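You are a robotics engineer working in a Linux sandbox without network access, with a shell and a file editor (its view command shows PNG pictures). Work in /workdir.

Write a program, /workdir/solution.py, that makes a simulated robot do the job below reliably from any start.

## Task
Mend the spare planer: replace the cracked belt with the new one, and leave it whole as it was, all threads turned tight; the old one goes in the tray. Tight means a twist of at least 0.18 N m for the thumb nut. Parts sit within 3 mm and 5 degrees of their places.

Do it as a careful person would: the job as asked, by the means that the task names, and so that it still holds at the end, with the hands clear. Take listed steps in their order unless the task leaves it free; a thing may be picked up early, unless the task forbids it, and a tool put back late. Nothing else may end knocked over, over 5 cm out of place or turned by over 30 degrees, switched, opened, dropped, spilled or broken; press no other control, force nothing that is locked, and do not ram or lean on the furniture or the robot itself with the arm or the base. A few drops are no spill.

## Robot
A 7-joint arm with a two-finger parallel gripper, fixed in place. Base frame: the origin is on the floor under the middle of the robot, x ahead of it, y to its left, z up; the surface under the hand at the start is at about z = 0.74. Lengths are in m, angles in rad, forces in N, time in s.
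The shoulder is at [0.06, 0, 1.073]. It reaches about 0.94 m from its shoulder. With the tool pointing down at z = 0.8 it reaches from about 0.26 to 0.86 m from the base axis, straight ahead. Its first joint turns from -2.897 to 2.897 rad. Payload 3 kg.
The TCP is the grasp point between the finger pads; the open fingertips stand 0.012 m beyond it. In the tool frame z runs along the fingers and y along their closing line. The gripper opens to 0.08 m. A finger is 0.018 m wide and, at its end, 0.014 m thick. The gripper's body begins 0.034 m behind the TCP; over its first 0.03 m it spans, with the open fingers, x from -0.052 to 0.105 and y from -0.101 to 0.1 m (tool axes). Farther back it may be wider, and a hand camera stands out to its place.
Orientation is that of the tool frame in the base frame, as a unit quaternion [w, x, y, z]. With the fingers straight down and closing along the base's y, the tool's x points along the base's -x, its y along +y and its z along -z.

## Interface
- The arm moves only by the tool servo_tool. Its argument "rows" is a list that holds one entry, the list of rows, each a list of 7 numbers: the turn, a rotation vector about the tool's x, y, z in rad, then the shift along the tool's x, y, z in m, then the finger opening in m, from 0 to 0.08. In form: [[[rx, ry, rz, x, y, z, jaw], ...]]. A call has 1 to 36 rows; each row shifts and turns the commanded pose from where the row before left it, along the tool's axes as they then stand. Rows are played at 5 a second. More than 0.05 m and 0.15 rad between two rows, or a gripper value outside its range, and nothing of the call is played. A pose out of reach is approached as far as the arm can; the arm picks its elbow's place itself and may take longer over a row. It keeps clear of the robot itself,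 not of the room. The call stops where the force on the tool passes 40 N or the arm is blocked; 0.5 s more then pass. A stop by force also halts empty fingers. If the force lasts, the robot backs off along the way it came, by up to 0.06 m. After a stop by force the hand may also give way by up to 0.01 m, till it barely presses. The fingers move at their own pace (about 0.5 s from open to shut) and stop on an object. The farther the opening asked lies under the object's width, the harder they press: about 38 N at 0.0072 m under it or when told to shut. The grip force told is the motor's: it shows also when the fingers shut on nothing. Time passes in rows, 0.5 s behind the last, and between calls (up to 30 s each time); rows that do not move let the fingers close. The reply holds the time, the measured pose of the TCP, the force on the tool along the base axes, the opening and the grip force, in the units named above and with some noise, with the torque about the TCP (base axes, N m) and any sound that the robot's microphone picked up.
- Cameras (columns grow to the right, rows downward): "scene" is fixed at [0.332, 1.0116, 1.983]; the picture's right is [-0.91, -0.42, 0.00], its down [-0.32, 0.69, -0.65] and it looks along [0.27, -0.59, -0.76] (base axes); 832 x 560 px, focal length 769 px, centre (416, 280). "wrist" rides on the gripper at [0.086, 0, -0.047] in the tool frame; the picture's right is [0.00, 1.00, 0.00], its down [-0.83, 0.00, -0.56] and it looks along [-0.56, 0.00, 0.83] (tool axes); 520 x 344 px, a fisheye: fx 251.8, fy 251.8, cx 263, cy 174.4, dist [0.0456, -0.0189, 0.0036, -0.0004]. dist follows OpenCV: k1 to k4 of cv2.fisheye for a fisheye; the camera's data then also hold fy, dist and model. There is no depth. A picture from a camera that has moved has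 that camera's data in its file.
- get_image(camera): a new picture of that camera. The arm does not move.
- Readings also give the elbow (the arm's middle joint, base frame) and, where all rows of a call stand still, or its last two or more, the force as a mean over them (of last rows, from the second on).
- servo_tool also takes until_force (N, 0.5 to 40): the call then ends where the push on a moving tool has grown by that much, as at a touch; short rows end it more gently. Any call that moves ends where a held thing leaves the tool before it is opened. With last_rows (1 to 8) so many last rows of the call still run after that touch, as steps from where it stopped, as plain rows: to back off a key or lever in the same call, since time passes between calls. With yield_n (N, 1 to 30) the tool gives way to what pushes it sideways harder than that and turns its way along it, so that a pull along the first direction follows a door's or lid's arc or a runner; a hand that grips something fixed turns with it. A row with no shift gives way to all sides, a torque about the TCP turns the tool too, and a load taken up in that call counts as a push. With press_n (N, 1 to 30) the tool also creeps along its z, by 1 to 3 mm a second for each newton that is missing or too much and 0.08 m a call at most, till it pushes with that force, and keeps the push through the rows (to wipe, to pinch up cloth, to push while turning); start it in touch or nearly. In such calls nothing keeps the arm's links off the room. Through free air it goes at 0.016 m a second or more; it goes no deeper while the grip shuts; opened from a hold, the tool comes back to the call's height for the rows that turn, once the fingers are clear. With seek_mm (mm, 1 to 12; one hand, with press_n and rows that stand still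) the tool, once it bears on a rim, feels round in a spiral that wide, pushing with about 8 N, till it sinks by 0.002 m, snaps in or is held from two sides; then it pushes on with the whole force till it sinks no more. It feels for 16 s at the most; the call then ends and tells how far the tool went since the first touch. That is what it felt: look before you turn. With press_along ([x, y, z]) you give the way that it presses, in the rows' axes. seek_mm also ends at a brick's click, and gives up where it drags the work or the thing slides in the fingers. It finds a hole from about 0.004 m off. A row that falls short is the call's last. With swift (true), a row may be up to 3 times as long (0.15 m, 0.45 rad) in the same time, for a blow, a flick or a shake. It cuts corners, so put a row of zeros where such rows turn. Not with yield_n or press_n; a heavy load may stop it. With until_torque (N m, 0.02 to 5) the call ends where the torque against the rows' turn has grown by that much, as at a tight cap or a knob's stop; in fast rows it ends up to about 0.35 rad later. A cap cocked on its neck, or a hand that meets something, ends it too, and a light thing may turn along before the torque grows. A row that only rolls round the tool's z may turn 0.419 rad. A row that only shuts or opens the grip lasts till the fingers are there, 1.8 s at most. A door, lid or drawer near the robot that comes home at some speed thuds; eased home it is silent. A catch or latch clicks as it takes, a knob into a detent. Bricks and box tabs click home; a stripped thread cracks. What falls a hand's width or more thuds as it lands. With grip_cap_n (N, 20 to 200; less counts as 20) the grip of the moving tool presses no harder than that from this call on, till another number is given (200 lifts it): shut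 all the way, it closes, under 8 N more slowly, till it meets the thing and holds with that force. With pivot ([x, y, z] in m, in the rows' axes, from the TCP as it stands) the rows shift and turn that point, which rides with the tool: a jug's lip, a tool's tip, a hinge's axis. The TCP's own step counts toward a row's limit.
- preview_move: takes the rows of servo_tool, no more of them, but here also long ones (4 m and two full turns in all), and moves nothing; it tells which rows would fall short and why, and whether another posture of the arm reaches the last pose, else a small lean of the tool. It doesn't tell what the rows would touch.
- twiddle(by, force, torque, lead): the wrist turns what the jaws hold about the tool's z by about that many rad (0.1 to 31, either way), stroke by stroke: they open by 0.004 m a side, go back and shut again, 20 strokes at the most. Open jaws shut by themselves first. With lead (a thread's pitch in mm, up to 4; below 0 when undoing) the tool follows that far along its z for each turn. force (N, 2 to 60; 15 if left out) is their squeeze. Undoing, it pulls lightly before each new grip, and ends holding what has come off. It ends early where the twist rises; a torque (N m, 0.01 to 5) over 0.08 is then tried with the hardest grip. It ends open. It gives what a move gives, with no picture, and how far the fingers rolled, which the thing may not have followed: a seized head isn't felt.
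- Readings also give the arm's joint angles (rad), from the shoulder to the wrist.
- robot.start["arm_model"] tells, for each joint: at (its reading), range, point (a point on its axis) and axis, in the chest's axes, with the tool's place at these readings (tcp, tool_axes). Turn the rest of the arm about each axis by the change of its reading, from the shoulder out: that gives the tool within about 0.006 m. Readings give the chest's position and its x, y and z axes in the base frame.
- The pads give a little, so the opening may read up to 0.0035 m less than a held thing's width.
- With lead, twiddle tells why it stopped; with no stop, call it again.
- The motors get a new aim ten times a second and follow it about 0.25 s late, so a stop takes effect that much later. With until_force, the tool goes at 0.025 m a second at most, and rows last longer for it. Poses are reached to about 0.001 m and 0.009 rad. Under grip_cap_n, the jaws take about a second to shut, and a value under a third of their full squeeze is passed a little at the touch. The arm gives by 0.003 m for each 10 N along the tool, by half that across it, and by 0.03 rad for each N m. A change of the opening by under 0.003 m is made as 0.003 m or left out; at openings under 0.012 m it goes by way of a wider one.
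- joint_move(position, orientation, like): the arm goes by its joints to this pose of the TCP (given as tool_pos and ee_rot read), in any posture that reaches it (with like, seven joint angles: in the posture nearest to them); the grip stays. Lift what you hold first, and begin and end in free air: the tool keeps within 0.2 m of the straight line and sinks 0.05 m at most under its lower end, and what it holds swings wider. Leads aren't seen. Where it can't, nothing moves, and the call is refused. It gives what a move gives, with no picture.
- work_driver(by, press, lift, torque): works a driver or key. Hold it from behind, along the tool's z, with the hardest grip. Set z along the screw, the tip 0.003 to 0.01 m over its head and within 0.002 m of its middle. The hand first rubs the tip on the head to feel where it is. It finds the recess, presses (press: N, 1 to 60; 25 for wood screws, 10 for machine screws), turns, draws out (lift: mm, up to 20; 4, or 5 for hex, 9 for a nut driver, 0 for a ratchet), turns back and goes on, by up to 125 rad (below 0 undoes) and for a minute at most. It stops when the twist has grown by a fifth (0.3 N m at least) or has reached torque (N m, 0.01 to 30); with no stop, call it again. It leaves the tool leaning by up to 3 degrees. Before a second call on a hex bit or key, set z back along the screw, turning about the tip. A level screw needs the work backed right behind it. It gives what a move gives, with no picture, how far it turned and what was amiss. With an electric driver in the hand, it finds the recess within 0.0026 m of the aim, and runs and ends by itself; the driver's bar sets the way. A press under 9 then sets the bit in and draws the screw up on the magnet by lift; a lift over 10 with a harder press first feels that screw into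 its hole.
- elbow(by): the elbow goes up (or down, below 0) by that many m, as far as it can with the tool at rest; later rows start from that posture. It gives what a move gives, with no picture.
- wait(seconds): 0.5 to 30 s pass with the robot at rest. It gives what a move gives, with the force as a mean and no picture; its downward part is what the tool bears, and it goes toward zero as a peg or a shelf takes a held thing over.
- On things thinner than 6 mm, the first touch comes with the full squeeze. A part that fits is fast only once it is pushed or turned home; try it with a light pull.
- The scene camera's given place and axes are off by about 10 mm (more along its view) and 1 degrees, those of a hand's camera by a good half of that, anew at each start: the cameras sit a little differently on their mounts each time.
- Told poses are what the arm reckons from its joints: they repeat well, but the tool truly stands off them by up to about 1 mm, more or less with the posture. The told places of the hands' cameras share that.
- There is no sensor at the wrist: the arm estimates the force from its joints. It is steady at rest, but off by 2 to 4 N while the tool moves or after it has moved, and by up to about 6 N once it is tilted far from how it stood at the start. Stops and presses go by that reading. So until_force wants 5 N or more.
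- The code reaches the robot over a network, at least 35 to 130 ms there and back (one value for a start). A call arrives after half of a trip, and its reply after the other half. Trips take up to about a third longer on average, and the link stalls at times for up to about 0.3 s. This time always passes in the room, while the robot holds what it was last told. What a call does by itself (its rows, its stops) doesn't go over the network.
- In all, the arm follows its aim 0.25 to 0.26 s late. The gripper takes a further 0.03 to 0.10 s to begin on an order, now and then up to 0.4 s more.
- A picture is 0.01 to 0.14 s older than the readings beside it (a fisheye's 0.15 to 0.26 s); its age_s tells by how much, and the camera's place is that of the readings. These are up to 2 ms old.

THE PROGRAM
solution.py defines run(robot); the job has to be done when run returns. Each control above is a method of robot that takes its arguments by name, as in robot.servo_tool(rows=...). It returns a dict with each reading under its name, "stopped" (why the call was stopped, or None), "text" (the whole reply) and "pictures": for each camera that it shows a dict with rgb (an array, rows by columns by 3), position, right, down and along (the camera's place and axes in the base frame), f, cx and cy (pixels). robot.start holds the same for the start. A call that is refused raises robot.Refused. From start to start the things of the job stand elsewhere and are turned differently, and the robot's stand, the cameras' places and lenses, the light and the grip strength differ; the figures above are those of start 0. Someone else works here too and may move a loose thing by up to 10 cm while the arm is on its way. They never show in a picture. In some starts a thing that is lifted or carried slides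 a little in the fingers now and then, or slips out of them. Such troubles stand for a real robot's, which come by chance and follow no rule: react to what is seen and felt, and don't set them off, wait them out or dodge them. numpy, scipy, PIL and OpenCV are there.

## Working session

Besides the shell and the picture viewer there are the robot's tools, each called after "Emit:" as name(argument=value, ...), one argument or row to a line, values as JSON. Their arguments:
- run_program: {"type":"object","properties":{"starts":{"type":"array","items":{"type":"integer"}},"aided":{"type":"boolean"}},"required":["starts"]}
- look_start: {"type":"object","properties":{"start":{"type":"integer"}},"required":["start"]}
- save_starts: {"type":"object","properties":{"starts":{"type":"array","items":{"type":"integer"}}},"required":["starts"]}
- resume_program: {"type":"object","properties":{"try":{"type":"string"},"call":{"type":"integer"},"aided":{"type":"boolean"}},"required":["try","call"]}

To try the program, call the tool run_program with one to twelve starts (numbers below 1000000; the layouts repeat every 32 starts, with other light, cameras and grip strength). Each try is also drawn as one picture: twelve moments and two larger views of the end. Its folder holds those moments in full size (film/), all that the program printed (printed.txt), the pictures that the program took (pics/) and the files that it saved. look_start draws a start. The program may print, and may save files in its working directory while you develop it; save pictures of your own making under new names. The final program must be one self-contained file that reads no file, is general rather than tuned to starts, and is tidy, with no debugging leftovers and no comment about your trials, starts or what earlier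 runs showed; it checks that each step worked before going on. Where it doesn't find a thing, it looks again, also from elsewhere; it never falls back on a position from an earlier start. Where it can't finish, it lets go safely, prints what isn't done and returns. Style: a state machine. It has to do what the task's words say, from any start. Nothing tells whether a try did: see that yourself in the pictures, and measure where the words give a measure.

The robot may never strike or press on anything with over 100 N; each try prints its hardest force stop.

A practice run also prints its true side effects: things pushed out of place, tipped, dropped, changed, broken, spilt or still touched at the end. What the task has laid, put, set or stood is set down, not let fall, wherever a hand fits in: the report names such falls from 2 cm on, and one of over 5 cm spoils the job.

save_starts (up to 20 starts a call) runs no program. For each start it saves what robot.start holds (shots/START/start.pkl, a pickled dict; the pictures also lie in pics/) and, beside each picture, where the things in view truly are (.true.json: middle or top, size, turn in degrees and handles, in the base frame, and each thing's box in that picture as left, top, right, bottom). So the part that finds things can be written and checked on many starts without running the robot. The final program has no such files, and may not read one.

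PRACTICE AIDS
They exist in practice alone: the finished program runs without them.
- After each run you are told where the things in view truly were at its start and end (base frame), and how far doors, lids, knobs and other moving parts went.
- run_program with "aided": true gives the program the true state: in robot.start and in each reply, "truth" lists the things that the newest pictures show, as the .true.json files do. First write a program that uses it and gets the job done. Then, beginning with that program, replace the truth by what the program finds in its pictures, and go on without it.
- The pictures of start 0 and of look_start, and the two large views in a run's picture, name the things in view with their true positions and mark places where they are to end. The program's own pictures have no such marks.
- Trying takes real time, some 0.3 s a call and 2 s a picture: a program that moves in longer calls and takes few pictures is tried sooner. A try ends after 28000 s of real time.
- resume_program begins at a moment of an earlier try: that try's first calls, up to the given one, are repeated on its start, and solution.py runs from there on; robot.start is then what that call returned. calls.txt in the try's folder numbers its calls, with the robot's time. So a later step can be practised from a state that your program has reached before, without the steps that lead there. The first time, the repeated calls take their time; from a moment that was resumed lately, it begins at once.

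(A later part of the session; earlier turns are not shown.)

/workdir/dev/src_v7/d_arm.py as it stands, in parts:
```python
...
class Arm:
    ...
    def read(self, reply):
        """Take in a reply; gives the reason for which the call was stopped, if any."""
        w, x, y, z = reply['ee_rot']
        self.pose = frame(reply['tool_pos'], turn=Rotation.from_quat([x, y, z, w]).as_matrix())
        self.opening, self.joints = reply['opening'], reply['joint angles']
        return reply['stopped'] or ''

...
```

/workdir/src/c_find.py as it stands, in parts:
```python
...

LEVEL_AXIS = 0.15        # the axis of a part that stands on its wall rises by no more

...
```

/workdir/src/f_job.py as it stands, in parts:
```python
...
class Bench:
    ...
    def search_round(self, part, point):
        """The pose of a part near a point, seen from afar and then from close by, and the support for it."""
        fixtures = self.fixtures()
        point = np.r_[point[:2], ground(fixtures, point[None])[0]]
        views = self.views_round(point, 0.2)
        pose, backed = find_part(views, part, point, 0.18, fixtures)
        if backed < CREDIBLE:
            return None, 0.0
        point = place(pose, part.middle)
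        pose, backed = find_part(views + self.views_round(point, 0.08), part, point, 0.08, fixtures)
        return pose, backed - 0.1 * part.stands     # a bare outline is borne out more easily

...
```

```bash
cd /workdir; grep -E '^(===|!|> (locate|search_round|choose|review |inspect))' runs/057_start25/log.txt | cut -c1-170 | grep -v 'None, 0.0' | head -70
```

```text
=== pull_old_belt (call 0, cpu 1)
> search_round ('cracked belt', 133, array([-92., -45.]), '[552.6 -170.7 758.1 yaw 157.2 tilt 89.5]', 0.54)
> search_round ('cracked belt', 151, array([-180.,   -0.]), '[552.9 -170.6 757.6 yaw 157.4 tilt 89.3]', 0.55)
> search_round ('cracked belt', 169, array([40.,  0.]), '[568.7 -159.1 758.4 yaw -27.2 tilt 93.7]', 0.37)
> search_round ('cracked belt', 187, array([-200., -260.]), None, -0.1)
> search_round ('cracked belt', 205, array([  -0., -300.]), '[706.2 -296.2 761.2 yaw 2.6 tilt 98.1]', 0.27)
> search_round ('cracked belt', 223, array([ 180., -200.]), '[769.6 -372.1 818.0 yaw 127.4 tilt 97.6]', 0.44)
> search_round ('cracked belt', 252, array([-200.,  260.]), None, -0.1)
> search_round ('cracked belt', 289, array([ -60., -520.]), '[589.6 -722.0 788.4 yaw 178.0 tilt 83.5]', 0.3)
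! locate: the cracked belt is not to be seen
=== pull_old_belt (call 307, cpu 63)
> search_round ('cracked belt', 429, array([-92., -45.]), '[564.3 -175.9 759.9 yaw 172.1 tilt 82.8]', 0.33)
> search_round ('cracked belt', 447, array([-180.,   -0.]), '[588.6 -173.7 763.6 yaw 162.9 tilt 93.5]', 0.28)
> search_round ('cracked belt', 465, array([40.,  0.]), '[553.1 -170.8 758.0 yaw 157.3 tilt 90.3]', 0.7)
> locate ('cracked belt', '[557.7 -159.7 757.9 yaw 157.3 tilt 89.7]', False, 'TRUTH off [-1  1  0] tilt 90 in cradle [-132 -100   18]')
> choose ('[554.4 -164.7 779.2 yaw -22.7 lean [-3.8 -8.2]]', 0.415, 16.45595526863877)
> search_round ('cracked belt', 487, array([-133.,  -99.]), '[557.3 -159.6 758.0 yaw 157.4 tilt 90.2]', 0.54)
> search_round ('cracked belt', 505, array([-180.,   -0.]), '[555.7 -167.6 756.9 yaw 163.7 tilt 89.5]', 0.31)
> search_round ('cracked belt', 524, array([-200., -260.]), '[693.8 -419.5 777.2 yaw 2.8 tilt 89.7]', 0.35)
> search_round ('cracked belt', 542, array([40.,  0.]), '[552.8 -171.0 757.9 yaw 157.4 tilt 91.1]', 0.61)
> search_round ('cracked belt', 560, array([  -0., -300.]), '[772.1 -293.9 760.9 yaw -175.9 tilt 97.9]', 0.26)
> search_round ('cracked belt', 578, array([ 180., -200.]), '[794.7 -408.0 767.2 yaw -89.9 tilt 91.1]', 0.48)
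> search_round ('cracked belt', 631, array([ -60., -520.]), None, -0.1)
> locate ('cracked belt', '[557.5 -159.9 757.6 yaw 157.4 tilt 88.9]', False, 'no truth')
> review ('cracked belt', '[557.5 -159.9 757.6 yaw 157.4 tilt 88.9]', 0.27, 'no truth')
> choose ('[554.2 -164.6 779.1 yaw -22.6 lean [-4.5 -7.9]]', 0.415, 16.456967535705388)
> choose ('[527.0 54.2 781.4 yaw 4.8 lean [-31.9  -2.7]]', 0.412, '')
> inspect ('cracked belt', 'tool on part', '[1.4 -22.9 6.0 yaw -171.6 lean [89.1 12.2]]', 'part', '[525.9 47.4 798.9 yaw -179.9 tilt 57.9]', 0.88)
> choose ('[525.5 57.5 781.4 yaw 8.6 lean [-39.6  -5.5]]', 0.415, '')
> search_round ('cracked belt', 802, array([-162.,  109.]), '[522.3 56.8 740.1 yaw -174.6 tilt 0.1]', 0.96)
> locate ('cracked belt', '[522.3 56.8 740.0 yaw -174.6 tilt 0.0]', False, 'no truth')
> choose ('[503.0 69.8 754.5 yaw 9.6 lean [ 0. -0.]]', 0.377, 5.657105692723112e-06)
> search_round ('cracked belt', 826, array([-165.,  124.]), '[552.2 121.8 740.1 yaw 178.0 tilt 0.3]', 0.95)
> locate ('cracked belt', '[552.2 121.7 740.0 yaw 178.0 tilt 0.0]', False, 'TRUTH off [-1  1  0] tilt 180 in cradle [-135  188    6]')
> review ('cracked belt', '[552.2 121.7 740.0 yaw 178.0 tilt 0.0]', 0.02, 'TRUTH off [-1  1  0] tilt 180 in cradle [-135  188    6]')
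> choose ('[534.7 137.1 754.5 yaw 2.2 lean [ 0. -0.]]', 0.421, 5.657105692723112e-06)
> review ('cracked belt', '[552.2 121.7 740.0 yaw 177.9 tilt 0.0]', 0.93, 'TRUTH off [-1  1  0] tilt 180 in cradle [-135  188    6]')
=== scrap_old_belt (call 836, cpu 169)
> choose ('[688.2 -365.5 758.5 yaw 5.9 lean [ 0. -0.]]', 0.648, '')
> inspect ('cracked belt', 'tool on part', '[19.4 -14.6 16.6 yaw -174.4 lean [-0.1  0.8]]', 'part', '[707.0 -379.8 783.8 yaw -179.7 tilt 0.9]', 0.87)
> choose ('[686.8 -365.7 760.6 yaw 7.3 lean [ 0.1 -0.8]]', 0.644, '')
> review ('cracked belt', '[704.5 -377.4 744.0 yaw -175.5 tilt 0.0]', 0.81, 'TRUTH off [-2  2  0] tilt 180 in cradle [  17 -312   10]')
=== take_new_belt (call 854, cpu 170)
> choose ('[744.0 164.4 756.0 yaw -78.0 lean [ 0. -0.]]', 0.625, 0.7543570096139999)
> review ('new belt', '[699.2 173.7 740.0 yaw 87.0 tilt 0.0]', 0.7, 'TRUTH off [-1  0  0] tilt 0 in cradle [ 10 238   6]')
> search_round ('new belt', 881, array([-215.,  296.]), '[517.2 233.7 740.7 yaw 29.6 tilt 0.3]', 0.87)
> locate ('new belt', '[517.2 233.7 740.0 yaw 29.6 tilt 0.0]', False, 'TRUTH off [0 0 0] tilt 0 in cradle [-175  299    6]')
> choose ('[525.6 255.4 754.5 yaw 25.3 lean [ 0. -0.]]', 0.457, 5.657105692723112e-06)
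> review ('new belt', '[517.9 233.7 740.0 yaw 29.7 tilt 0.0]', 0.91, 'TRUTH off [0 0 0] tilt 0 in cradle [-175  299    6]')
=== fit_new_belt (call 891, cpu 178)
> inspect ('new belt', 'tool on part', '[16.9 14.8 15.4 yaw 356.3 lean [-0.1 -0.8]]', 'part', '[689.9 -65.6 940.4 yaw 103.5 tilt 0.7]', 0.84)
=== take_cover (call 911, cpu 179)
> choose ('[522.9 -196.0 759.0 yaw 1.5 lean [ 0. -0.]]', 0.428, 5.657341189588364e-06)
> review ('belt cover', '[524.1 -199.6 740.0 yaw -2.0 tilt 0.0]', 0.91, 'TRUTH off [-1  0  0] tilt 0 in cradle [-170 -131   12]')
> choose ('[521.1 -199.5 759.0 yaw -2.0 lean [ 0. -0.]]', 0.428, 5.65757667338389e-06)
> review ('belt cover', '[524.1 -199.5 740.0 yaw -2.0 tilt 0.0]', 0.88, 'TRUTH off [-1  1  0] tilt 0 in cradle [-170 -131   12]')
=== fit_cover (call 925, cpu 179)
> inspect ('belt cover', 'tool on part', '[-4.3 -0.0 19.1 yaw 1.3 lean [-0.   0.4]]', 'part', '[691.9 -66.0 943.1 yaw 103.0 tilt 0.2]', 0.76)
=== take_nut (call 945, cpu 179)
> choose ('[500.4 -77.0 755.0 yaw 90.3 lean [ 0. -0.]]', 0.376, 5.657105692723112e-06)
> review ('thumb nut', '[500.7 -76.8 740.0 yaw -119.7 tilt 0.0]', 0.96, 'TRUTH off [-1  0  0] tilt 0 in cradle [-190   -8    7]')
=== start_nut (call 955, cpu 179)
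> inspect ('thumb nut', 'tool on part', '[-0.0 -0.0 15.6 yaw -150.0 lean [ 0.4 -0.8]]', 'part', '[692.7 -68.8 958.1 yaw 150.3 tilt 1.0]', 0.44)
=== tighten_nut (call 961, cpu 179)
```

```bash
cd /workdir && sed -i 's/return pose, backed - 0.1 \* part.stands     # a bare/return pose, backed - 0.05 * part.stands    # a bare/' src/f_job.py && sed -i 's/^LEVEL_AXIS = 0.15        #/LEVEL_AXIS = 0.15       #/' src/c_find.py && ./build.sh && awk 'length>120{print FILENAME": "FNR}' solution.py; python3 -m pyflakes solution.py 2>&1 | head; python3 - <<'E'
import ast,re
s=open('/workdir/solution.py').read(); t=ast.parse(s)
names=set()
for n in ast.walk(t):
    if isinstance(n,(ast.FunctionDef,ast.ClassDef)): names.add(n.name)
for n in t.body:
    if isinstance(n,ast.Assign):
        for x in ast.walk(n.targets[0]):
            if isinstance(x,ast.Name): names.add(x.id)
    if isinstance(n,(ast.Import,ast.ImportFrom)):
        for a in n.names: names.add(a.asname or a.name)
print('used once:',[n for n in sorted(names) if len(re.findall(r'\b'+n+r'\b',s))<2])
E
grep -nE "open\(|pickle|truth|start [0-9]|trial|debug|TODO" solution.py; cp -r src dev/src_v8; cp solution.py dev/final_058.py; cat src/a_head.py src/d_arm.py
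```

```text
2099 solution.py
python3.13: No module named pyflakes
used once: ['_black', '_brass', '_clear', '_dark', '_dull', '_grey', '_housing', '_lens', '_rubber', '_streak', '_table', '_teal', '_tints', '_white', '_yellow', 'fit_cover', 'fit_new_belt', 'lift_cover', 'park_cover', 'park_nut', 'pull_old_belt', 'scrap_old_belt', 'start_nut', 'survey', 'take_cover', 'take_new_belt', 'take_nut', 'tighten_nut', 'unscrew_nut']
"""Replace the drive belt of the spare planer.

A state machine takes off the thumb nut and the belt cover, lays the cracked belt in the
scrap tray, fits the new belt, and puts cover and nut back.  All places come from the
pictures: outlines of the parts are fitted to the edges that the hand camera sees.

Frames are 4x4 matrices.  A part's frame has its origin in its underside, on the axis of
the stud; x runs from the large pulley to the small one and z points up.
"""
from collections import Counter
from enum import Enum
from heapq import heappop, heappush
from itertools import product
from typing import NamedTuple

import cv2
import numpy as np
from scipy import ndimage
from scipy.optimize import least_squares
from scipy.spatial.transform import Rotation

# Heights in the base frame.
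TABLE_Z = 0.740
TRAY_FLOOR_Z = 0.744
PLATE_Z = 0.896                 # the plate on which the cover sits

# The belt drive, with heights over the plate.
HALF_SPAN = 0.0406              # from the stud to either pulley
BELT_SEAT = 0.005
PULLEY_TOP = 0.020
NUT_SEAT = 0.025
STUD_TOP = 0.037
THREAD = 0.006                  # how far the nut travels on its thread
LEAD = 0.001                    # and how far in one turn
DRIVE_SKEW = np.radians(104)    # of the pulleys' line against the short side of the cradle

TRAY_INSIDE = np.array([0.174, 0.124])
TRAY_HEIGHT = 0.03
CARD_SIZE = (0.42, 0.297)       # the instruction card that stands on the table
CARD_LEAN = np.radians(60)
TABLE_COLOUR = np.array([108.0, 94.0, 92.0])

X, Y, Z = np.eye(3)


# ------------------------------------------------------------------------------ geometry

def frame(at=(0, 0, 0), yaw=0.0, turn=None):
    """A frame at a place, turned about z by yaw or by the given rotation matrix."""
    c, s = np.cos(yaw), np.sin(yaw)
    T = np.eye(4)
    T[:3, :3] = [[c, -s, 0], [s, c, 0], [0, 0, 1]] if turn is None else turn
    T[:3, 3] = at
    return T


def twist(step):
    """The frame of a shift (step[:3]) and a rotation vector (step[3:])."""
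    return frame(step[:3], turn=Rotation.from_rotvec(step[3:6]).as_matrix())


def quaternion(T):
    """The turn of a frame as [w, x, y, z]."""
    return np.roll(Rotation.from_matrix(T[:3, :3]).as_quat(), 1)


def turned(T, point, by):
    """The frame T, turned about a point by a rotation vector."""
    return twist(np.r_[point, by]) @ frame(-np.asarray(point)) @ T


def untwist(T):
    """The shift and the rotation vector of a frame."""
    return np.r_[T[:3, 3], Rotation.from_matrix(T[:3, :3]).as_rotvec()]


def inverse(T):
    return frame(-T[:3, :3].T @ T[:3, 3], turn=T[:3, :3].T)


def place(T, points):
    """Points that are given in the frame T, as seen from outside it."""
    return np.asarray(points, float) @ T[:3, :3].T + T[:3, 3]


def shifted(T, by):
    return frame(by) @ T


def lifted(T, z):
    """The frame T brought to the height z."""
    return shifted(T, (z - T[2, 3]) * Z)


def yaw_of(T):
    return np.arctan2(T[1, 0], T[0, 0])


def tilt_of(T):
    return np.arccos(np.clip(T[2, 2], -1, 1))


def apart(a, b):
    """How far two frames lie from each other: distance and angle."""
    step = untwist(inverse(a) @ b)
    return np.linalg.norm(step[:3]), np.linalg.norm(step[3:])


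def wrap(angle):
    return (angle + np.pi) % (2 * np.pi) - np.pi


def unit(v):
    return v / (np.linalg.norm(v, axis=-1, keepdims=True) + 1e-12)


def heading(yaw):
    return np.array([np.cos(yaw), np.sin(yaw), 0.0])


def loop(large, small, half_span, spacing):
    """Points and outward normals of the outline round two circles, anticlockwise."""
    knee = np.arccos((large - small) / (2 * half_span)) if half_span else np.pi / 2
    points, normals = [], []
    for centre, radius, first, last, onward in ((half_span, small, -knee, knee, large),
                                                (-half_span, large, knee, 2 * np.pi - knee, small)):
        count = max(3, round(radius * (last - first) / spacing))
        for angle in first + (last - first) * (np.arange(count) + 0.5) / count:
            points.append(centre * X + radius * heading(angle))
            normals.append(heading(angle))
        a, b = centre * X + radius * heading(last), -centre * X + onward * heading(last)
        count = round(np.linalg.norm(b - a) / spacing) if half_span else 0
        for k in range(count):
            points.append(a + (b - a) * (k + 0.5) / count)
            normals.append(heading(last))
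    return np.array(points), np.array(normals)


def circle(radius, spacing=0.002, at=0.0):
    points, normals = loop(radius, radius, 0, spacing)
    return points + at * X, normals


def oval(large, spacing=0.003):
    """An outline that follows both pulleys, with this radius round the large one."""
    return loop(large, large - 0.006, HALF_SPAN, spacing)


def at_heights(outline, *heights):
    return np.vstack([outline[0] + z * Z for z in heights])


def oblong(length, width, spacing):
    """Points and outward normals along the sides of a rectangle."""
    points, normals = [], []
    for normal, depth, side in ((X, length, width), (Y, width, length), (-X, length, width), (-Y, width, length)):
        for along in np.linspace(-0.45, 0.45, round(side / spacing)):
            points.append(normal * depth / 2 + np.cross(Z, normal) * along * side)
            normals.append(normal)
    return np.array(points), np.array(normals)


# ------------------------------------------------------------------------------ the arm

SHOULDER = np.array([0.06, 0.0, 1.073])
UPPER_ARM, FOREARM = 0.327, 0.393
FOREARM_CRANK = np.radians(12)              # of its axis against the line from the elbow to the wrist
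FULL_STRETCH = 0.708                        # from the shoulder to the wrist
MIDDLE_ROLL = np.radians(45)                # of the tool's yaw against the arm's azimuth
ROLL_PLAY = np.radians(150)
STEEP = np.radians(20)                      # a greater lean of the tool may bring the wrist to its end
FREE_Z = 1.12                               # over everything on the table
PLAIN_JOINTS = [-0.3, 0, 2.2, 0, 1.3, 0]    # all but the first, with the elbow up and the wrist straight
DOWN = frame(turn=np.diag([-1.0, 1.0, -1.0]))
SHORT = 'it falls short'


class Trouble(Exception):
    """A step did not work out."""


class Slipped(Trouble):
    """The held part has left the fingers."""


def azimuth(point):
    return np.arctan2(point[1] - SHOULDER[1], point[0] - SHOULDER[0])


def pointing(at, yaw, lean=(0, 0)):
    """The tool with its fingers down, its camera behind the heading `yaw`, then leant about x and y."""
    return twist(np.r_[at, lean, 0]) @ frame(yaw=yaw) @ DOWN


def posture(tool):
    """The arguments of `pointing` in one row, with the yaw counted as the wrist has to roll."""
    lean = unit(np.cross(-Z, tool[:3, 2])) * lean_of(tool)
    yaw = yaw_of(twist(np.r_[0, 0, 0, -lean]) @ tool @ DOWN)
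    middle = azimuth(tool[:3, 3]) + MIDDLE_ROLL
    return np.r_[tool[:3, 3], middle + wrap(yaw - middle), lean[:2]]


def between(start, goal, pace, turn):
    """Tool frames after the start up to the goal, at most `pace` and `turn` apart."""
    a, b = posture(start), posture(goal)
    count = int(max(np.linalg.norm(b[:3] - a[:3]) / pace, np.linalg.norm(b[3:] - a[3:]) / turn)) + 1
    return [pointing(p[:3], p[3], p[4:]) for p in np.linspace(a, b, count + 1)[1:]]


def wrist_of(tool):
    """About where the arm's wrist is when the tool has this frame."""
    along = tool[:3, 2]
    flange = tool[:3, 3] - 0.207 * along
    out = flange - SHOULDER
    return flange - 0.088 * unit(out - along * (out @ along))


def stretch(tool):
    return np.linalg.norm(wrist_of(tool) - SHOULDER)


def wrist_bend(tool):
    """About how far the tool points under the forearm's axis, with the elbow up."""
    span = stretch(tool)
    at_wrist = np.arccos(min((span ** 2 + FOREARM ** 2 - UPPER_ARM ** 2) / (2 * span * FOREARM), 1))
    forearm = np.arcsin((wrist_of(tool) - SHOULDER)[2] / span) - at_wrist - FOREARM_CRANK
    return wrap(forearm - np.arctan2(tool[2, 2], tool[:3, 2] @ heading(azimuth(tool[:3, 3]))))


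def reachable(tool):
    roll = posture(tool)[3] - azimuth(tool[:3, 3])
    return stretch(tool) < FULL_STRETCH and abs(roll - MIDDLE_ROLL) < ROLL_PLAY


def drawn_in(tool):
    """The tool frame, drawn toward the robot as far as the arm's length asks."""
    while stretch(tool) > FULL_STRETCH + 0.003:
        tool = shifted(tool, -0.003 * heading(azimuth(tool[:3, 3])))
    return tool


def grid(x0, x1, y0, y1, z):
    return [(x, y, z) for x in np.linspace(x0, x1, int((x1 - x0) / 0.02) + 2)
            for y in np.linspace(y0, y1, int((y1 - y0) / 0.02) + 2)]


# The gripper's body with its ends, the bracket with the camera across it, and the flange over both.
PALM = np.vstack([grid(-0.031, 0.031, -0.06, 0.06, -0.034), grid(-0.017, 0.017, -0.101, 0.101, -0.04),
                  grid(-0.031, 0.031, -0.101, 0.101, -0.07), grid(-0.053, -0.04, -0.016, 0.016, -0.045),
                  grid(0.04, 0.085, -0.03, 0.03, -0.04), grid(0.09, 0.103, -0.02, 0.02, -0.054),
                  grid(0.08, 0.111, -0.03, 0.03, -0.07), grid(-0.062, 0.062, -0.062, 0.062, -0.11)])


def body_points(tool):
    """Points on the underside of the gripper's body and of the wrist."""
    return np.vstack([place(tool, PALM), wrist_of(tool) - 0.06 * Z + circle(0.06, 0.04)[0]])


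def finger_points(tool, opening):
    return place(tool, [(x, side * (opening / 2 + y), z) for x in (-0.009, 0, 0.009) for side in (-1, 1)
                        for y, z in ((0, 0.012), (0.007, 0.012), (0.014, 0.012), (0.018, -0.005), (0.032, -0.022))])


def lean_of(tool):
    return tilt_of(tool @ DOWN)


class Arm:
    """Moves the tool and keeps the latest readings; `aim` is the pose that the motors are told."""

    def __init__(self, robot):
        self.robot = robot
        self.read(robot.start)
        self.aim = self.pose
        self.jaw = min(self.opening, 0.08)
        self.mount, self.gains = np.eye(4), np.ones(3)
        self.least_opening = None       # under this, what was held is gone

    def read(self, reply):
        """Take in a reply; gives the reason for which the call was stopped, if any."""
        w, x, y, z = reply['ee_rot']
        self.pose = frame(reply['tool_pos'], turn=Rotation.from_quat([x, y, z, w]).as_matrix())
        self.opening, self.joints = reply['opening'], reply['joint angles']
        return reply['stopped'] or ''

    def settle(self, reply):
        """Take in the reply to a move and bring the aim in line with it."""
        stop = self.read(reply)
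        gap = untwist(inverse(self.aim) @ self.pose)
        if np.greater(apart(self.aim, self.pose), (0.012, 0.07)).any():
            stop = stop or SHORT
        for part, jitter in ((gap[:3], 0.0008), (gap[3:], 0.009)):
            part *= 1.0 if stop else 0.3 + 0.7 * ramp(np.linalg.norm(part), jitter, 2.5 * jitter)
        self.aim = self.aim @ twist(gap)
        if self.least_opening is not None and self.opening < self.least_opening:
            self.least_opening = None
            raise Slipped('the part has slipped out of the fingers')
        return stop

    def rows(self, way):
        steps = [untwist(inverse(a) @ b) for a, b in zip([self.aim] + way, way)]
        return [[*map(float, step[3:]), *map(float, step[:3]), self.jaw] for step in steps]

    def play(self, way, **options):
        """Go through closely spaced tool frames; gives the reason for a stop on the way."""
        for first in range(0, len(way), 36):
            part = way[first:first + 36]
            if np.greater(apart(self.aim, part[0]), (0.049, 0.148)).any():
                return SHORT
            reply = self.robot.servo_tool(rows=[self.rows(part)], **options)
            self.aim = part[-1]
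            stop = self.settle(reply)
            if stop:
                return stop
        return ''

    def follow(self, way, **options):
        """Play a way; slowly and up to a touch where the wrist may turn over and swing the arm round."""
        if max(map(lean_of, [self.aim] + way)) > STEEP or self.is_turned_over:
            options.setdefault('until_force', 20)
        return self.play(way, **options)

    def move(self, goal, pace=0.02, **options):
        return self.follow(between(self.aim, goal, pace, 0.12), **options)

    def rise(self, by, pace=0.01):
        if self.move(drawn_in(shifted(self.aim, by * Z)), pace):
            raise Trouble('the hand was held back as it rose')

    def draw_back(self, by, pace=0.01):
        if self.move(drawn_in(self.aim @ frame(-by * Z)), pace):
            raise Trouble('the hand was held back')

    @property
    def winding(self):
        """How far the upper arm is rolled out of the upright plane through the hand."""
        return abs(self.joints[2])

    @property
    def is_turned_over(self):
        """Whether the wrist is rolled over, as it comes to be when the tool leans far outward."""
        return abs(self.joints[4]) > np.pi / 2

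    def tool_at(self, joints):
        """The tool's frame at these joint angles."""
        model = self.robot.start['arm_model']
        tool = frame(model['tcp'], turn=np.transpose(model['tool_axes']))
        for k in reversed(range(len(joints))):
            tool = turned(tool, np.array(model['point'][k]), (joints[k] - model['at'][k]) * np.array(model['axis'][k]))
        return shifted(tool, self.robot.start['chest position'])

    def lift_elbow(self):
        self.settle(self.robot.elbow(by=0.3))

    def ease_wrist(self, room):
        """Roll the tool until the last joint has this much room to either end."""
        low, high = self.robot.start['arm_model']['range'][6]
        by = np.clip(self.joints[6], low + room, high - room) - self.joints[6]
        if by:
            self.play([self.aim @ frame(yaw=roll) for roll in np.linspace(0, by, int(abs(by) / 0.12) + 2)[1:]])

    def move_stiff_wristed(self, point):
        """Bring the TCP straight to a point with the shoulder and the elbow, while the wrist eases off its ends."""
        low, high = np.transpose(self.robot.start['arm_model']['range'])
        count = int(np.linalg.norm(point - self.aim[:3, 3]) / 0.01) + 8
        wrists = np.linspace(self.joints, np.clip(self.joints, low + 0.5, high - 0.5), count)[:, 4:]
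        upper, way = self.joints[:4], []
        for at, wrist in zip(np.linspace(self.aim[:3, 3], point, count), wrists):
            upper = least_squares(lambda q: np.r_[self.tool_at([*q, *wrist])[:3, 3] - at, 0.01 * (q - upper)], upper).x
            way.append(frame(at, turn=self.tool_at([*upper, *wrist])[:3, :3]))
        self.follow(way)

    def unwind(self):
        """Rise into free air, clear of the robot's body, and go over to the plain posture there in short legs."""
        self.ease_wrist(0.3)
        self.lift_elbow()
        yaw = azimuth(self.aim[:3, 3])
        too_near = max(0.45 - (self.aim[:3, 3] - SHOULDER) @ heading(yaw), 0)
        free = drawn_in(lifted(shifted(self.aim, too_near * heading(yaw)), max(self.aim[2, 3], FREE_Z)))
        if self.move(free) == SHORT:
            self.move_stiff_wristed(free[:3, 3])
        if self.pose[2, 3] < FREE_Z - 0.1:
            raise Trouble('the hand does not get into free air')
        plain = np.r_[yaw, PLAIN_JOINTS]
        legs = int(np.abs(plain - self.joints).max() / 0.3) + 1
        for joints in np.linspace(self.joints, plain, legs + 1)[1:]:
            tool = self.tool_at(joints)
            tool = lifted(tool, max(tool[2, 3], FREE_Z))
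            try:
                reply = self.robot.joint_move(position=tool[:3, 3].tolist(), orientation=quaternion(tool).tolist(),
                                              like=joints.tolist())
            except self.robot.Refused:      # the next leg may be had in one go
                continue
            self.aim = tool
            if self.settle(reply):
                raise Trouble('the arm was stopped as it changed its posture')

    def feel_down(self, goal, force, pace=0.004):
        """Go to the goal or to a touch before it; gives the height that is left."""
        self.move(goal, pace, until_force=force)
        return self.pose[2, 3] - goal[2, 3]

    def feel_round(self, radius_mm):
        """Bear on what lies under the hand and feel in a spiral for the place where it sinks."""
        self.play([self.aim] * 5, press_n=6, seek_mm=radius_mm)
        self.aim = self.pose

    def grip(self, opening, **options):
        self.jaw, self.least_opening = opening, None
        self.play([self.aim], **options)

    def twiddle(self, **options):
        reply = self.robot.twiddle(**options)
        stop = self.read(reply)
        self.aim, self.jaw = self.pose, self.opening
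        return stop, reply['fingers rolled']

    def can_reach(self, goal):
        rows = self.rows(between(self.aim, goal, 0.2, 0.8))
        return 'would fall short' not in self.robot.preview_move(rows=[rows])['text']

    def look(self):
        """A picture of the hand camera, taken at rest."""
        self.settle(self.robot.wait(seconds=0.5))
        picture = self.robot.get_image(camera='wrist')['pictures']['wrist']
        return View(picture, self.mount, self.gains, self.pose, self.opening)


# ------------------------------------------------------------------------------ the room

class Block:
    """An obstacle on the table: a rectangle in a frame, grown by `radius`, and its top.

    Its front rises with the `slope`.  A `rough` one only bounds a thing that has hollows.
    """

    def __init__(self, pose, x0, x1, y0, y1, top, radius=0.0, slope=1e3, rough=False):
        self.seen_from, self.low, self.high = inverse(pose), np.array([x0, y0]), np.array([x1, y1])
        self.top, self.radius, self.slope, self.rough = top, radius, slope, rough

    def height(self, points, margin):
        flat, margin = place(self.seen_from, points)[:, :2], margin + self.radius
        inside = np.linalg.norm(flat - np.clip(flat, self.low, self.high), axis=1) <= margin
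        front = TABLE_Z + self.slope * (flat[:, 0] - self.low[0] + margin)
        return np.where(inside, np.minimum(self.top, front), TABLE_Z)

    def holds(self, point):
        return self.height(point[None], 0.0)[0] > point[2]


def ground(blocks, points, margin=0.0):
    """The height of whatever stands within the margin of each point."""
    return np.max([np.full(len(points), TABLE_Z)] + [block.height(points, margin) for block in blocks], axis=0)


def bedrock(blocks, points, margin=0.0):
    """The height under which no part is to be had at each point; rough blocks have hollows near their tops."""
    return np.max([block.height(points, margin) - 0.025 * block.rough for block in blocks], axis=0)


def headroom(blocks, points, margin):
    """How far the points keep over whatever stands within the margin of them."""
    return (points[:, 2] - ground(blocks, points, margin)).min()


# Steps of closeness: the margin round the points, the room under them, and the cost.
BODY_ROOM = [(0.025, 0.006, 0.0), (0.015, 0.006, 0.3), (0.008, 0.005, 1.3), (0.004, 0.003, 3.0)]
FINGER_ROOM = [(0.01, -0.001, 0.0), (0.005, -0.001, 0.5), (0.0015, -0.001, 1.5)]


def closeness(blocks, points, steps):
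    return next((cost for margin, room, cost in steps if headroom(blocks, points, margin) > room), np.inf)


def crowding(blocks, beside, tool, opening):
    """A cost for how near the hand comes to the blocks, and its fingers to those beside them."""
    return (closeness(blocks, body_points(tool), BODY_ROOM)
            + closeness(beside, finger_points(tool, opening), FINGER_ROOM))


def way_over(blocks, stations, opening, load):
    """Tool frames that lead by the stations well over the blocks, with the load's points in the hand."""
    start, goal = stations[0], stations[-1]
    way = [start] + [tool for a, b in zip(stations, stations[1:]) for tool in between(a, b, 0.02, 0.12)]
    heights = np.array([tool[2, 3] for tool in way])
    room = [headroom(blocks, np.vstack([body_points(tool), finger_points(tool, opening), place(tool, load)]), 0.03)
            for tool in way]
    heights = np.maximum(heights, heights - room + 0.02)
    steps_away = np.abs(np.subtract.outer(np.arange(len(way)), np.arange(len(way))))
    heights = (heights - 0.025 * np.maximum(steps_away - 1, 0)).max(1)
    heights = np.minimum(np.maximum.accumulate(heights), np.maximum.accumulate(heights[::-1])[::-1])
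    corners = [start] + [drawn_in(lifted(tool, z)) for tool, z in zip(way, heights)] + [goal]
    return [tool for a, b in zip(corners, corners[1:]) if not np.allclose(a, b, atol=1e-5)
            for tool in between(a, b, 0.035, 0.13)]
```

Emit:
run_program(
  starts=[83,84,85,86,87,88,89,90,91,92,93,94],
  aided=false,
)

```text
start 83: the program ran to its end; ended at 793 s after 292 calls; force stops 0; side effects: none; picture: runs/058_start83/film.png
truly, at the start (base frame, m): belt middle [0.767, 0.398, 0.746], turned -68.0 degrees; belt cover middle [0.744, 0.13, 0.908], turned -76.0 degrees; thumb nut middle [0.743, 0.133, 0.928], turned -90.0 degrees; service scrap top [0.768, -0.16, 0.744], turned -88.0 degrees
truly, at the end (base frame, m): belt cover middle [0.743, 0.129, 0.908], turned -75.0 degrees; thumb nut middle [0.742, 0.132, 0.928], turned -57.0 degrees; cracked belt middle [0.771, -0.179, 0.75], turned 3.0 degrees; service scrap top [0.768, -0.16, 0.744], turned -88.0 degrees; spare planer middle [0.791, 0.114, 0.846], turned -90.0 degrees
Trouble in "put the belt cover back": the belt cover has moved in the fingers
The planer has its new belt.

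start 84: the program ran to its end; ended at 733 s after 262 calls; force stops 0; side effects: none; picture: runs/058_start84/film.png
truly, at the start (base frame, m): belt middle [0.776, 0.257, 0.746], turned -26.0 degrees; belt cover middle [0.794, 0.03, 0.908], turned -76.0 degrees; thumb nut middle [0.793, 0.033, 0.928], turned -90.0 degrees; service scrap top [0.818, -0.26, 0.744], turned -88.0 degrees
truly, at the end (base frame, m): belt cover middle [0.793, 0.03, 0.908], turned -75.0 degrees; thumb nut middle [0.792, 0.033, 0.928], turned -59.0 degrees; cracked belt middle [0.811, -0.269, 0.75], turned 31.0 degrees; service scrap top [0.818, -0.26, 0.744], turned -88.0 degrees; spare planer middle [0.841, 0.015, 0.846], turned -90.0 degrees
The planer has its new belt.

start 85: the program ran to its end; ended at 745 s after 264 calls; force stops 0; side effects: none; picture: runs/058_start85/film.png
truly, at the start (base frame, m): belt middle [0.689, 0.285, 0.746], turned -123.0 degrees; belt cover middle [0.744, -0.02, 0.908], turned -76.0 degrees; thumb nut middle [0.743, -0.017, 0.928], turned -90.0 degrees; service scrap top [0.768, -0.31, 0.744], turned -88.0 degrees
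truly, at the end (base frame, m): belt cover middle [0.744, -0.02, 0.908], turned -75.0 degrees; thumb nut middle [0.743, -0.018, 0.928], turned 126.0 degrees; cracked belt middle [0.758, -0.317, 0.75], turned 33.0 degrees; service scrap top [0.768, -0.31, 0.744], turned -88.0 degrees; spare planer middle [0.793, -0.034, 0.846], turned -89.0 degrees
The planer has its new belt.

start 86: the program ran to its end; ended at 724 s after 262 calls; force stops 0; side effects: none; picture: runs/058_start86/film.png
truly, at the start (base frame, m): belt middle [0.798, 0.32, 0.746], turned 120.0 degrees; belt cover middle [0.794, 0.03, 0.908], turned -76.0 degrees; thumb nut middle [0.793, 0.033, 0.928], turned -90.0 degrees; service scrap top [0.818, -0.26, 0.744], turned -88.0 degrees
truly, at the end (base frame, m): belt cover middle [0.794, 0.03, 0.908], turned -76.0 degrees; thumb nut middle [0.793, 0.033, 0.928], turned 123.0 degrees; cracked belt middle [0.808, -0.267, 0.75], turned 34.0 degrees; service scrap top [0.818, -0.26, 0.744], turned -88.0 degrees; spare planer middle [0.842, 0.016, 0.846], turned -90.0 degrees
The planer has its new belt.

start 87: the program ran to its end; ended at 861 s after 261 calls; force stops 0; side effects: none; picture: runs/058_start87/film.png
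truly, at the start (base frame, m): belt middle [0.765, 0.378, 0.746], turned -144.0 degrees; belt cover middle [0.744, -0.02, 0.908], turned -76.0 degrees; thumb nut middle [0.743, -0.017, 0.928], turned -90.0 degrees; service scrap top [0.768, -0.31, 0.744], turned -88.0 degrees
truly, at the end (base frame, m): belt cover middle [0.744, -0.021, 0.908], turned -75.0 degrees; thumb nut middle [0.743, -0.018, 0.928], turned 136.0 degrees; cracked belt middle [0.76, -0.33, 0.75], turned 2.0 degrees; service scrap top [0.768, -0.31, 0.744], turned -88.0 degrees; spare planer middle [0.792, -0.035, 0.846], turned -90.0 degrees
The planer has its new belt.

start 88: the program ran to its end; ended at 875 s after 329 calls; force stops 0; side effects: none; picture: runs/058_start88/film.png
truly, at the start (base frame, m): belt middle [0.394, 0.661, 0.746], turned 38.0 degrees; belt cover middle [0.576, 0.476, 0.908], turned -31.0 degrees; thumb nut middle [0.573, 0.478, 0.928], turned -45.0 degrees; service scrap top [0.798, 0.288, 0.744], turned -43.0 degrees
truly, at the end (base frame, m): belt cover middle [0.576, 0.477, 0.908], turned -30.0 degrees; thumb nut middle [0.573, 0.478, 0.928], turned 83.0 degrees; cracked belt middle [0.808, 0.267, 0.75], turned 45.0 degrees; service scrap top [0.798, 0.288, 0.744], turned -43.0 degrees; spare planer middle [0.62, 0.501, 0.846], turned -45.0 degrees
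Trouble in "lay the belt cover aside": the part has slipped out of the fingers
The planer has its new belt.

start 89: the program ran to its end; ended at 738 s after 262 calls; force stops 0; side effects: none; picture: runs/058_start89/film.png
truly, at the start (base frame, m): belt middle [0.7, 0.171, 0.746], turned -93.0 degrees; belt cover middle [0.694, -0.07, 0.908], turned -76.0 degrees; thumb nut middle [0.693, -0.067, 0.928], turned -90.0 degrees; service scrap top [0.718, -0.36, 0.744], turned -88.0 degrees; spare planer middle [0.742, -0.085, 0.846], turned -90.0 degrees
truly, at the end (base frame, m): belt cover middle [0.693, -0.071, 0.908], turned -75.0 degrees; thumb nut middle [0.692, -0.067, 0.928], turned 114.0 degrees; cracked belt middle [0.721, -0.38, 0.75], turned 3.0 degrees; service scrap top [0.718, -0.36, 0.744], turned -88.0 degrees; spare planer middle [0.741, -0.085, 0.846], turned -90.0 degrees
The planer has its new belt.

start 90: the program ran to its end; ended at 1734 s after 933 calls; force stops 0; side effects: service cover on the floor; picture: runs/058_start90/film.png
truly, at the start (base frame, m): belt middle [0.479, 0.68, 0.746], turned 138.0 degrees; belt cover middle [0.576, 0.476, 0.908], turned -31.0 degrees; thumb nut middle [0.573, 0.478, 0.928], turned -45.0 degrees; service scrap top [0.798, 0.288, 0.744], turned -43.0 degrees
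truly, at the end (base frame, m): belt middle [0.479, 0.68, 0.746], turned 138.0 degrees; belt cover middle [0.462, 0.025, 0.012], turned -77.0 degrees; thumb nut middle [0.446, 0.335, 0.747], turned 97.0 degrees; cracked belt middle [0.575, 0.476, 0.907], turned -31.0 degrees; service scrap top [0.798, 0.288, 0.744], turned -43.0 degrees
Trouble in "lay the belt cover aside": the part has slipped out of the fingers
Trouble in "take off the belt cover": the belt cover is not to be seen
Trouble in "take off the belt cover": the belt cover is not to be seen
Trouble in "take off the belt cover": the belt cover is not to be seen
Trouble in "take off the belt cover": the belt cover is not to be seen
Trouble in "take off the belt cover": the belt cover is not to be seen
Trouble in "take off the belt cover": the belt cover is not to be seen
Trouble in "take off the belt cover": the belt cover is not to be seen
Not done: take off the belt cover; lay the belt cover aside; take off the cracked belt; lay the cracked belt in the tray; take the new belt; put the new belt on the pulleys; take the belt cover; put the belt cover back; take the thumb nut; put the thumb nut on its stud; turn the thumb nut tight

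start 91: the program ran to its end; ended at 689 s after 232 calls; force stops 0; side effects: none; picture: runs/058_start91/film.png
truly, at the start (base frame, m): belt middle [0.335, 0.69, 0.746], turned -9.0 degrees; belt cover middle [0.505, 0.547, 0.908], turned -31.0 degrees; thumb nut middle [0.502, 0.548, 0.928], turned -45.0 degrees; service scrap top [0.727, 0.359, 0.744], turned -43.0 degrees
truly, at the end (base frame, m): belt cover middle [0.505, 0.546, 0.908], turned -31.0 degrees; thumb nut middle [0.503, 0.548, 0.928], turned 168.0 degrees; cracked belt middle [0.743, 0.348, 0.75], turned 46.0 degrees; service scrap top [0.727, 0.359, 0.744], turned -43.0 degrees; spare planer middle [0.55, 0.57, 0.846], turned -45.0 degrees
The planer has its new belt.

start 92: the program ran to its end; ended at 834 s after 322 calls; force stops 0; side effects: none; picture: runs/058_start92/film.png
truly, at the start (base frame, m): belt middle [0.782, 0.079, 0.746], turned -148.0 degrees; belt cover middle [0.794, -0.12, 0.908], turned -76.0 degrees; thumb nut middle [0.793, -0.117, 0.928], turned -90.0 degrees; service scrap top [0.818, -0.41, 0.744], turned -88.0 degrees
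truly, at the end (base frame, m): belt cover middle [0.795, -0.12, 0.908], turned -76.0 degrees; thumb nut middle [0.795, -0.117, 0.928], turned -59.0 degrees; cracked belt middle [0.801, -0.418, 0.75], turned 29.0 degrees; service scrap top [0.815, -0.407, 0.744], turned -89.0 degrees; spare planer middle [0.844, -0.135, 0.846], turned -90.0 degrees
Trouble in "lay the belt cover aside": the part has slipped out of the fingers
Trouble in "put the belt cover back": the part has slipped out of the fingers
The planer has its new belt.

start 93: the program ran to its end; ended at 806 s after 298 calls; force stops 0; side effects: none; picture: runs/058_start93/film.png
truly, at the start (base frame, m): belt middle [0.687, 0.209, 0.746], turned -108.0 degrees; belt cover middle [0.794, 0.03, 0.908], turned -76.0 degrees; thumb nut middle [0.793, 0.033, 0.928], turned -90.0 degrees; service scrap top [0.818, -0.26, 0.744], turned -88.0 degrees
truly, at the end (base frame, m): belt cover middle [0.793, 0.029, 0.908], turned -75.0 degrees; thumb nut middle [0.792, 0.032, 0.928], turned -178.0 degrees; cracked belt middle [0.811, -0.27, 0.75], turned 30.0 degrees; service scrap top [0.818, -0.26, 0.744], turned -88.0 degrees; spare planer middle [0.841, 0.015, 0.846], turned -90.0 degrees
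Trouble in "lay the thumb nut aside": the part has slipped out of the fingers
Trouble in "lay the belt cover aside": the part has slipped out of the fingers
The planer has its new belt.

start 94: the program ran to its end; ended at 773 s after 263 calls; force stops 0; side effects: none; picture: runs/058_start94/film.png
truly, at the start (base frame, m): belt middle [0.799, 0.139, 0.746], turned -106.0 degrees; belt cover middle [0.744, -0.12, 0.908], turned -76.0 degrees; thumb nut middle [0.743, -0.117, 0.928], turned -90.0 degrees; service scrap top [0.768, -0.41, 0.744], turned -88.0 degrees
truly, at the end (base frame, m): belt cover middle [0.744, -0.12, 0.908], turned -76.0 degrees; thumb nut middle [0.744, -0.117, 0.928], turned 135.0 degrees; cracked belt middle [0.751, -0.421, 0.75], turned 31.0 degrees; service scrap top [0.768, -0.41, 0.744], turned -88.0 degrees; spare planer middle [0.793, -0.134, 0.846], turned -90.0 degrees
The planer has its new belt.
```

```bash
cd /workdir; ls runs/058_start90/film runs/058_start90/pics | head -80; sed -n 80,110p runs/058_start90/calls.txt
```

```text
runs/058_start90/film:
00_0s.png
01_38s.png
02_66s.png
03_172s.png
04_326s.png
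05_451s.png
06_568s.png
07_782s.png
08_964s.png
09_1327s.png
10_1552s.png
11_1734s.png

runs/058_start90/pics:
000_scene.json
000_scene.png
000_wrist.json
000_wrist.png
004_wrist.json
004_wrist.png
007_wrist.json
007_wrist.png
011_wrist.json
011_wrist.png
015_wrist.json
015_wrist.png
019_wrist.json
019_wrist.png
023_wrist.json
023_wrist.png
026_wrist.json
026_wrist.png
030_wrist.json
030_wrist.png
033_wrist.json
033_wrist.png
037_wrist.json
037_wrist.png
041_wrist.json
041_wrist.png
045_wrist.json
045_wrist.png
048_wrist.json
048_wrist.png
052_wrist.json
052_wrist.png
056_wrist.json
056_wrist.png
060_wrist.json
060_wrist.png
063_wrist.json
063_wrist.png
067_wrist.json
067_wrist.png
071_wrist.json
071_wrist.png
076_wrist.json
076_wrist.png
093_wrist.json
093_wrist.png
101_wrist.json
101_wrist.png
105_wrist.json
105_wrist.png
109_wrist.json
109_wrist.png
122_wrist.json
122_wrist.png
125_wrist.json
125_wrist.png
129_wrist.json
129_wrist.png
132_wrist.json
132_wrist.png
135_wrist.json
135_wrist.png
138_wrist.json
138_wrist.png
142_wrist.json
80 309.7 s servo_tool
81 310.8 s wait
82 310.9 s get_image
83 312.4 s servo_tool
84 313.8 s servo_tool
85 314.9 s wait
86 315.1 s get_image
87 315.2 s preview_move
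88 318.8 s servo_tool
89 320.0 s wait
90 320.1 s get_image
91 321.6 s servo_tool
92 323.8 s servo_tool
93 325.8 s servo_tool
94 326.6 s servo_tool
95 328.5 s servo_tool
96 329.5 s servo_tool
97 329.8 s preview_move
98 332.6 s servo_tool
99 334.2 s servo_tool
100 335.9 s servo_tool
101 337.0 s wait
102 337.1 s get_image
103 339.9 s servo_tool
104 341.1 s wait
105 341.2 s get_image
106 344.0 s servo_tool
107 345.1 s wait
108 345.3 s get_image
109 348.6 s servo_tool
110 349.7 s wait
```

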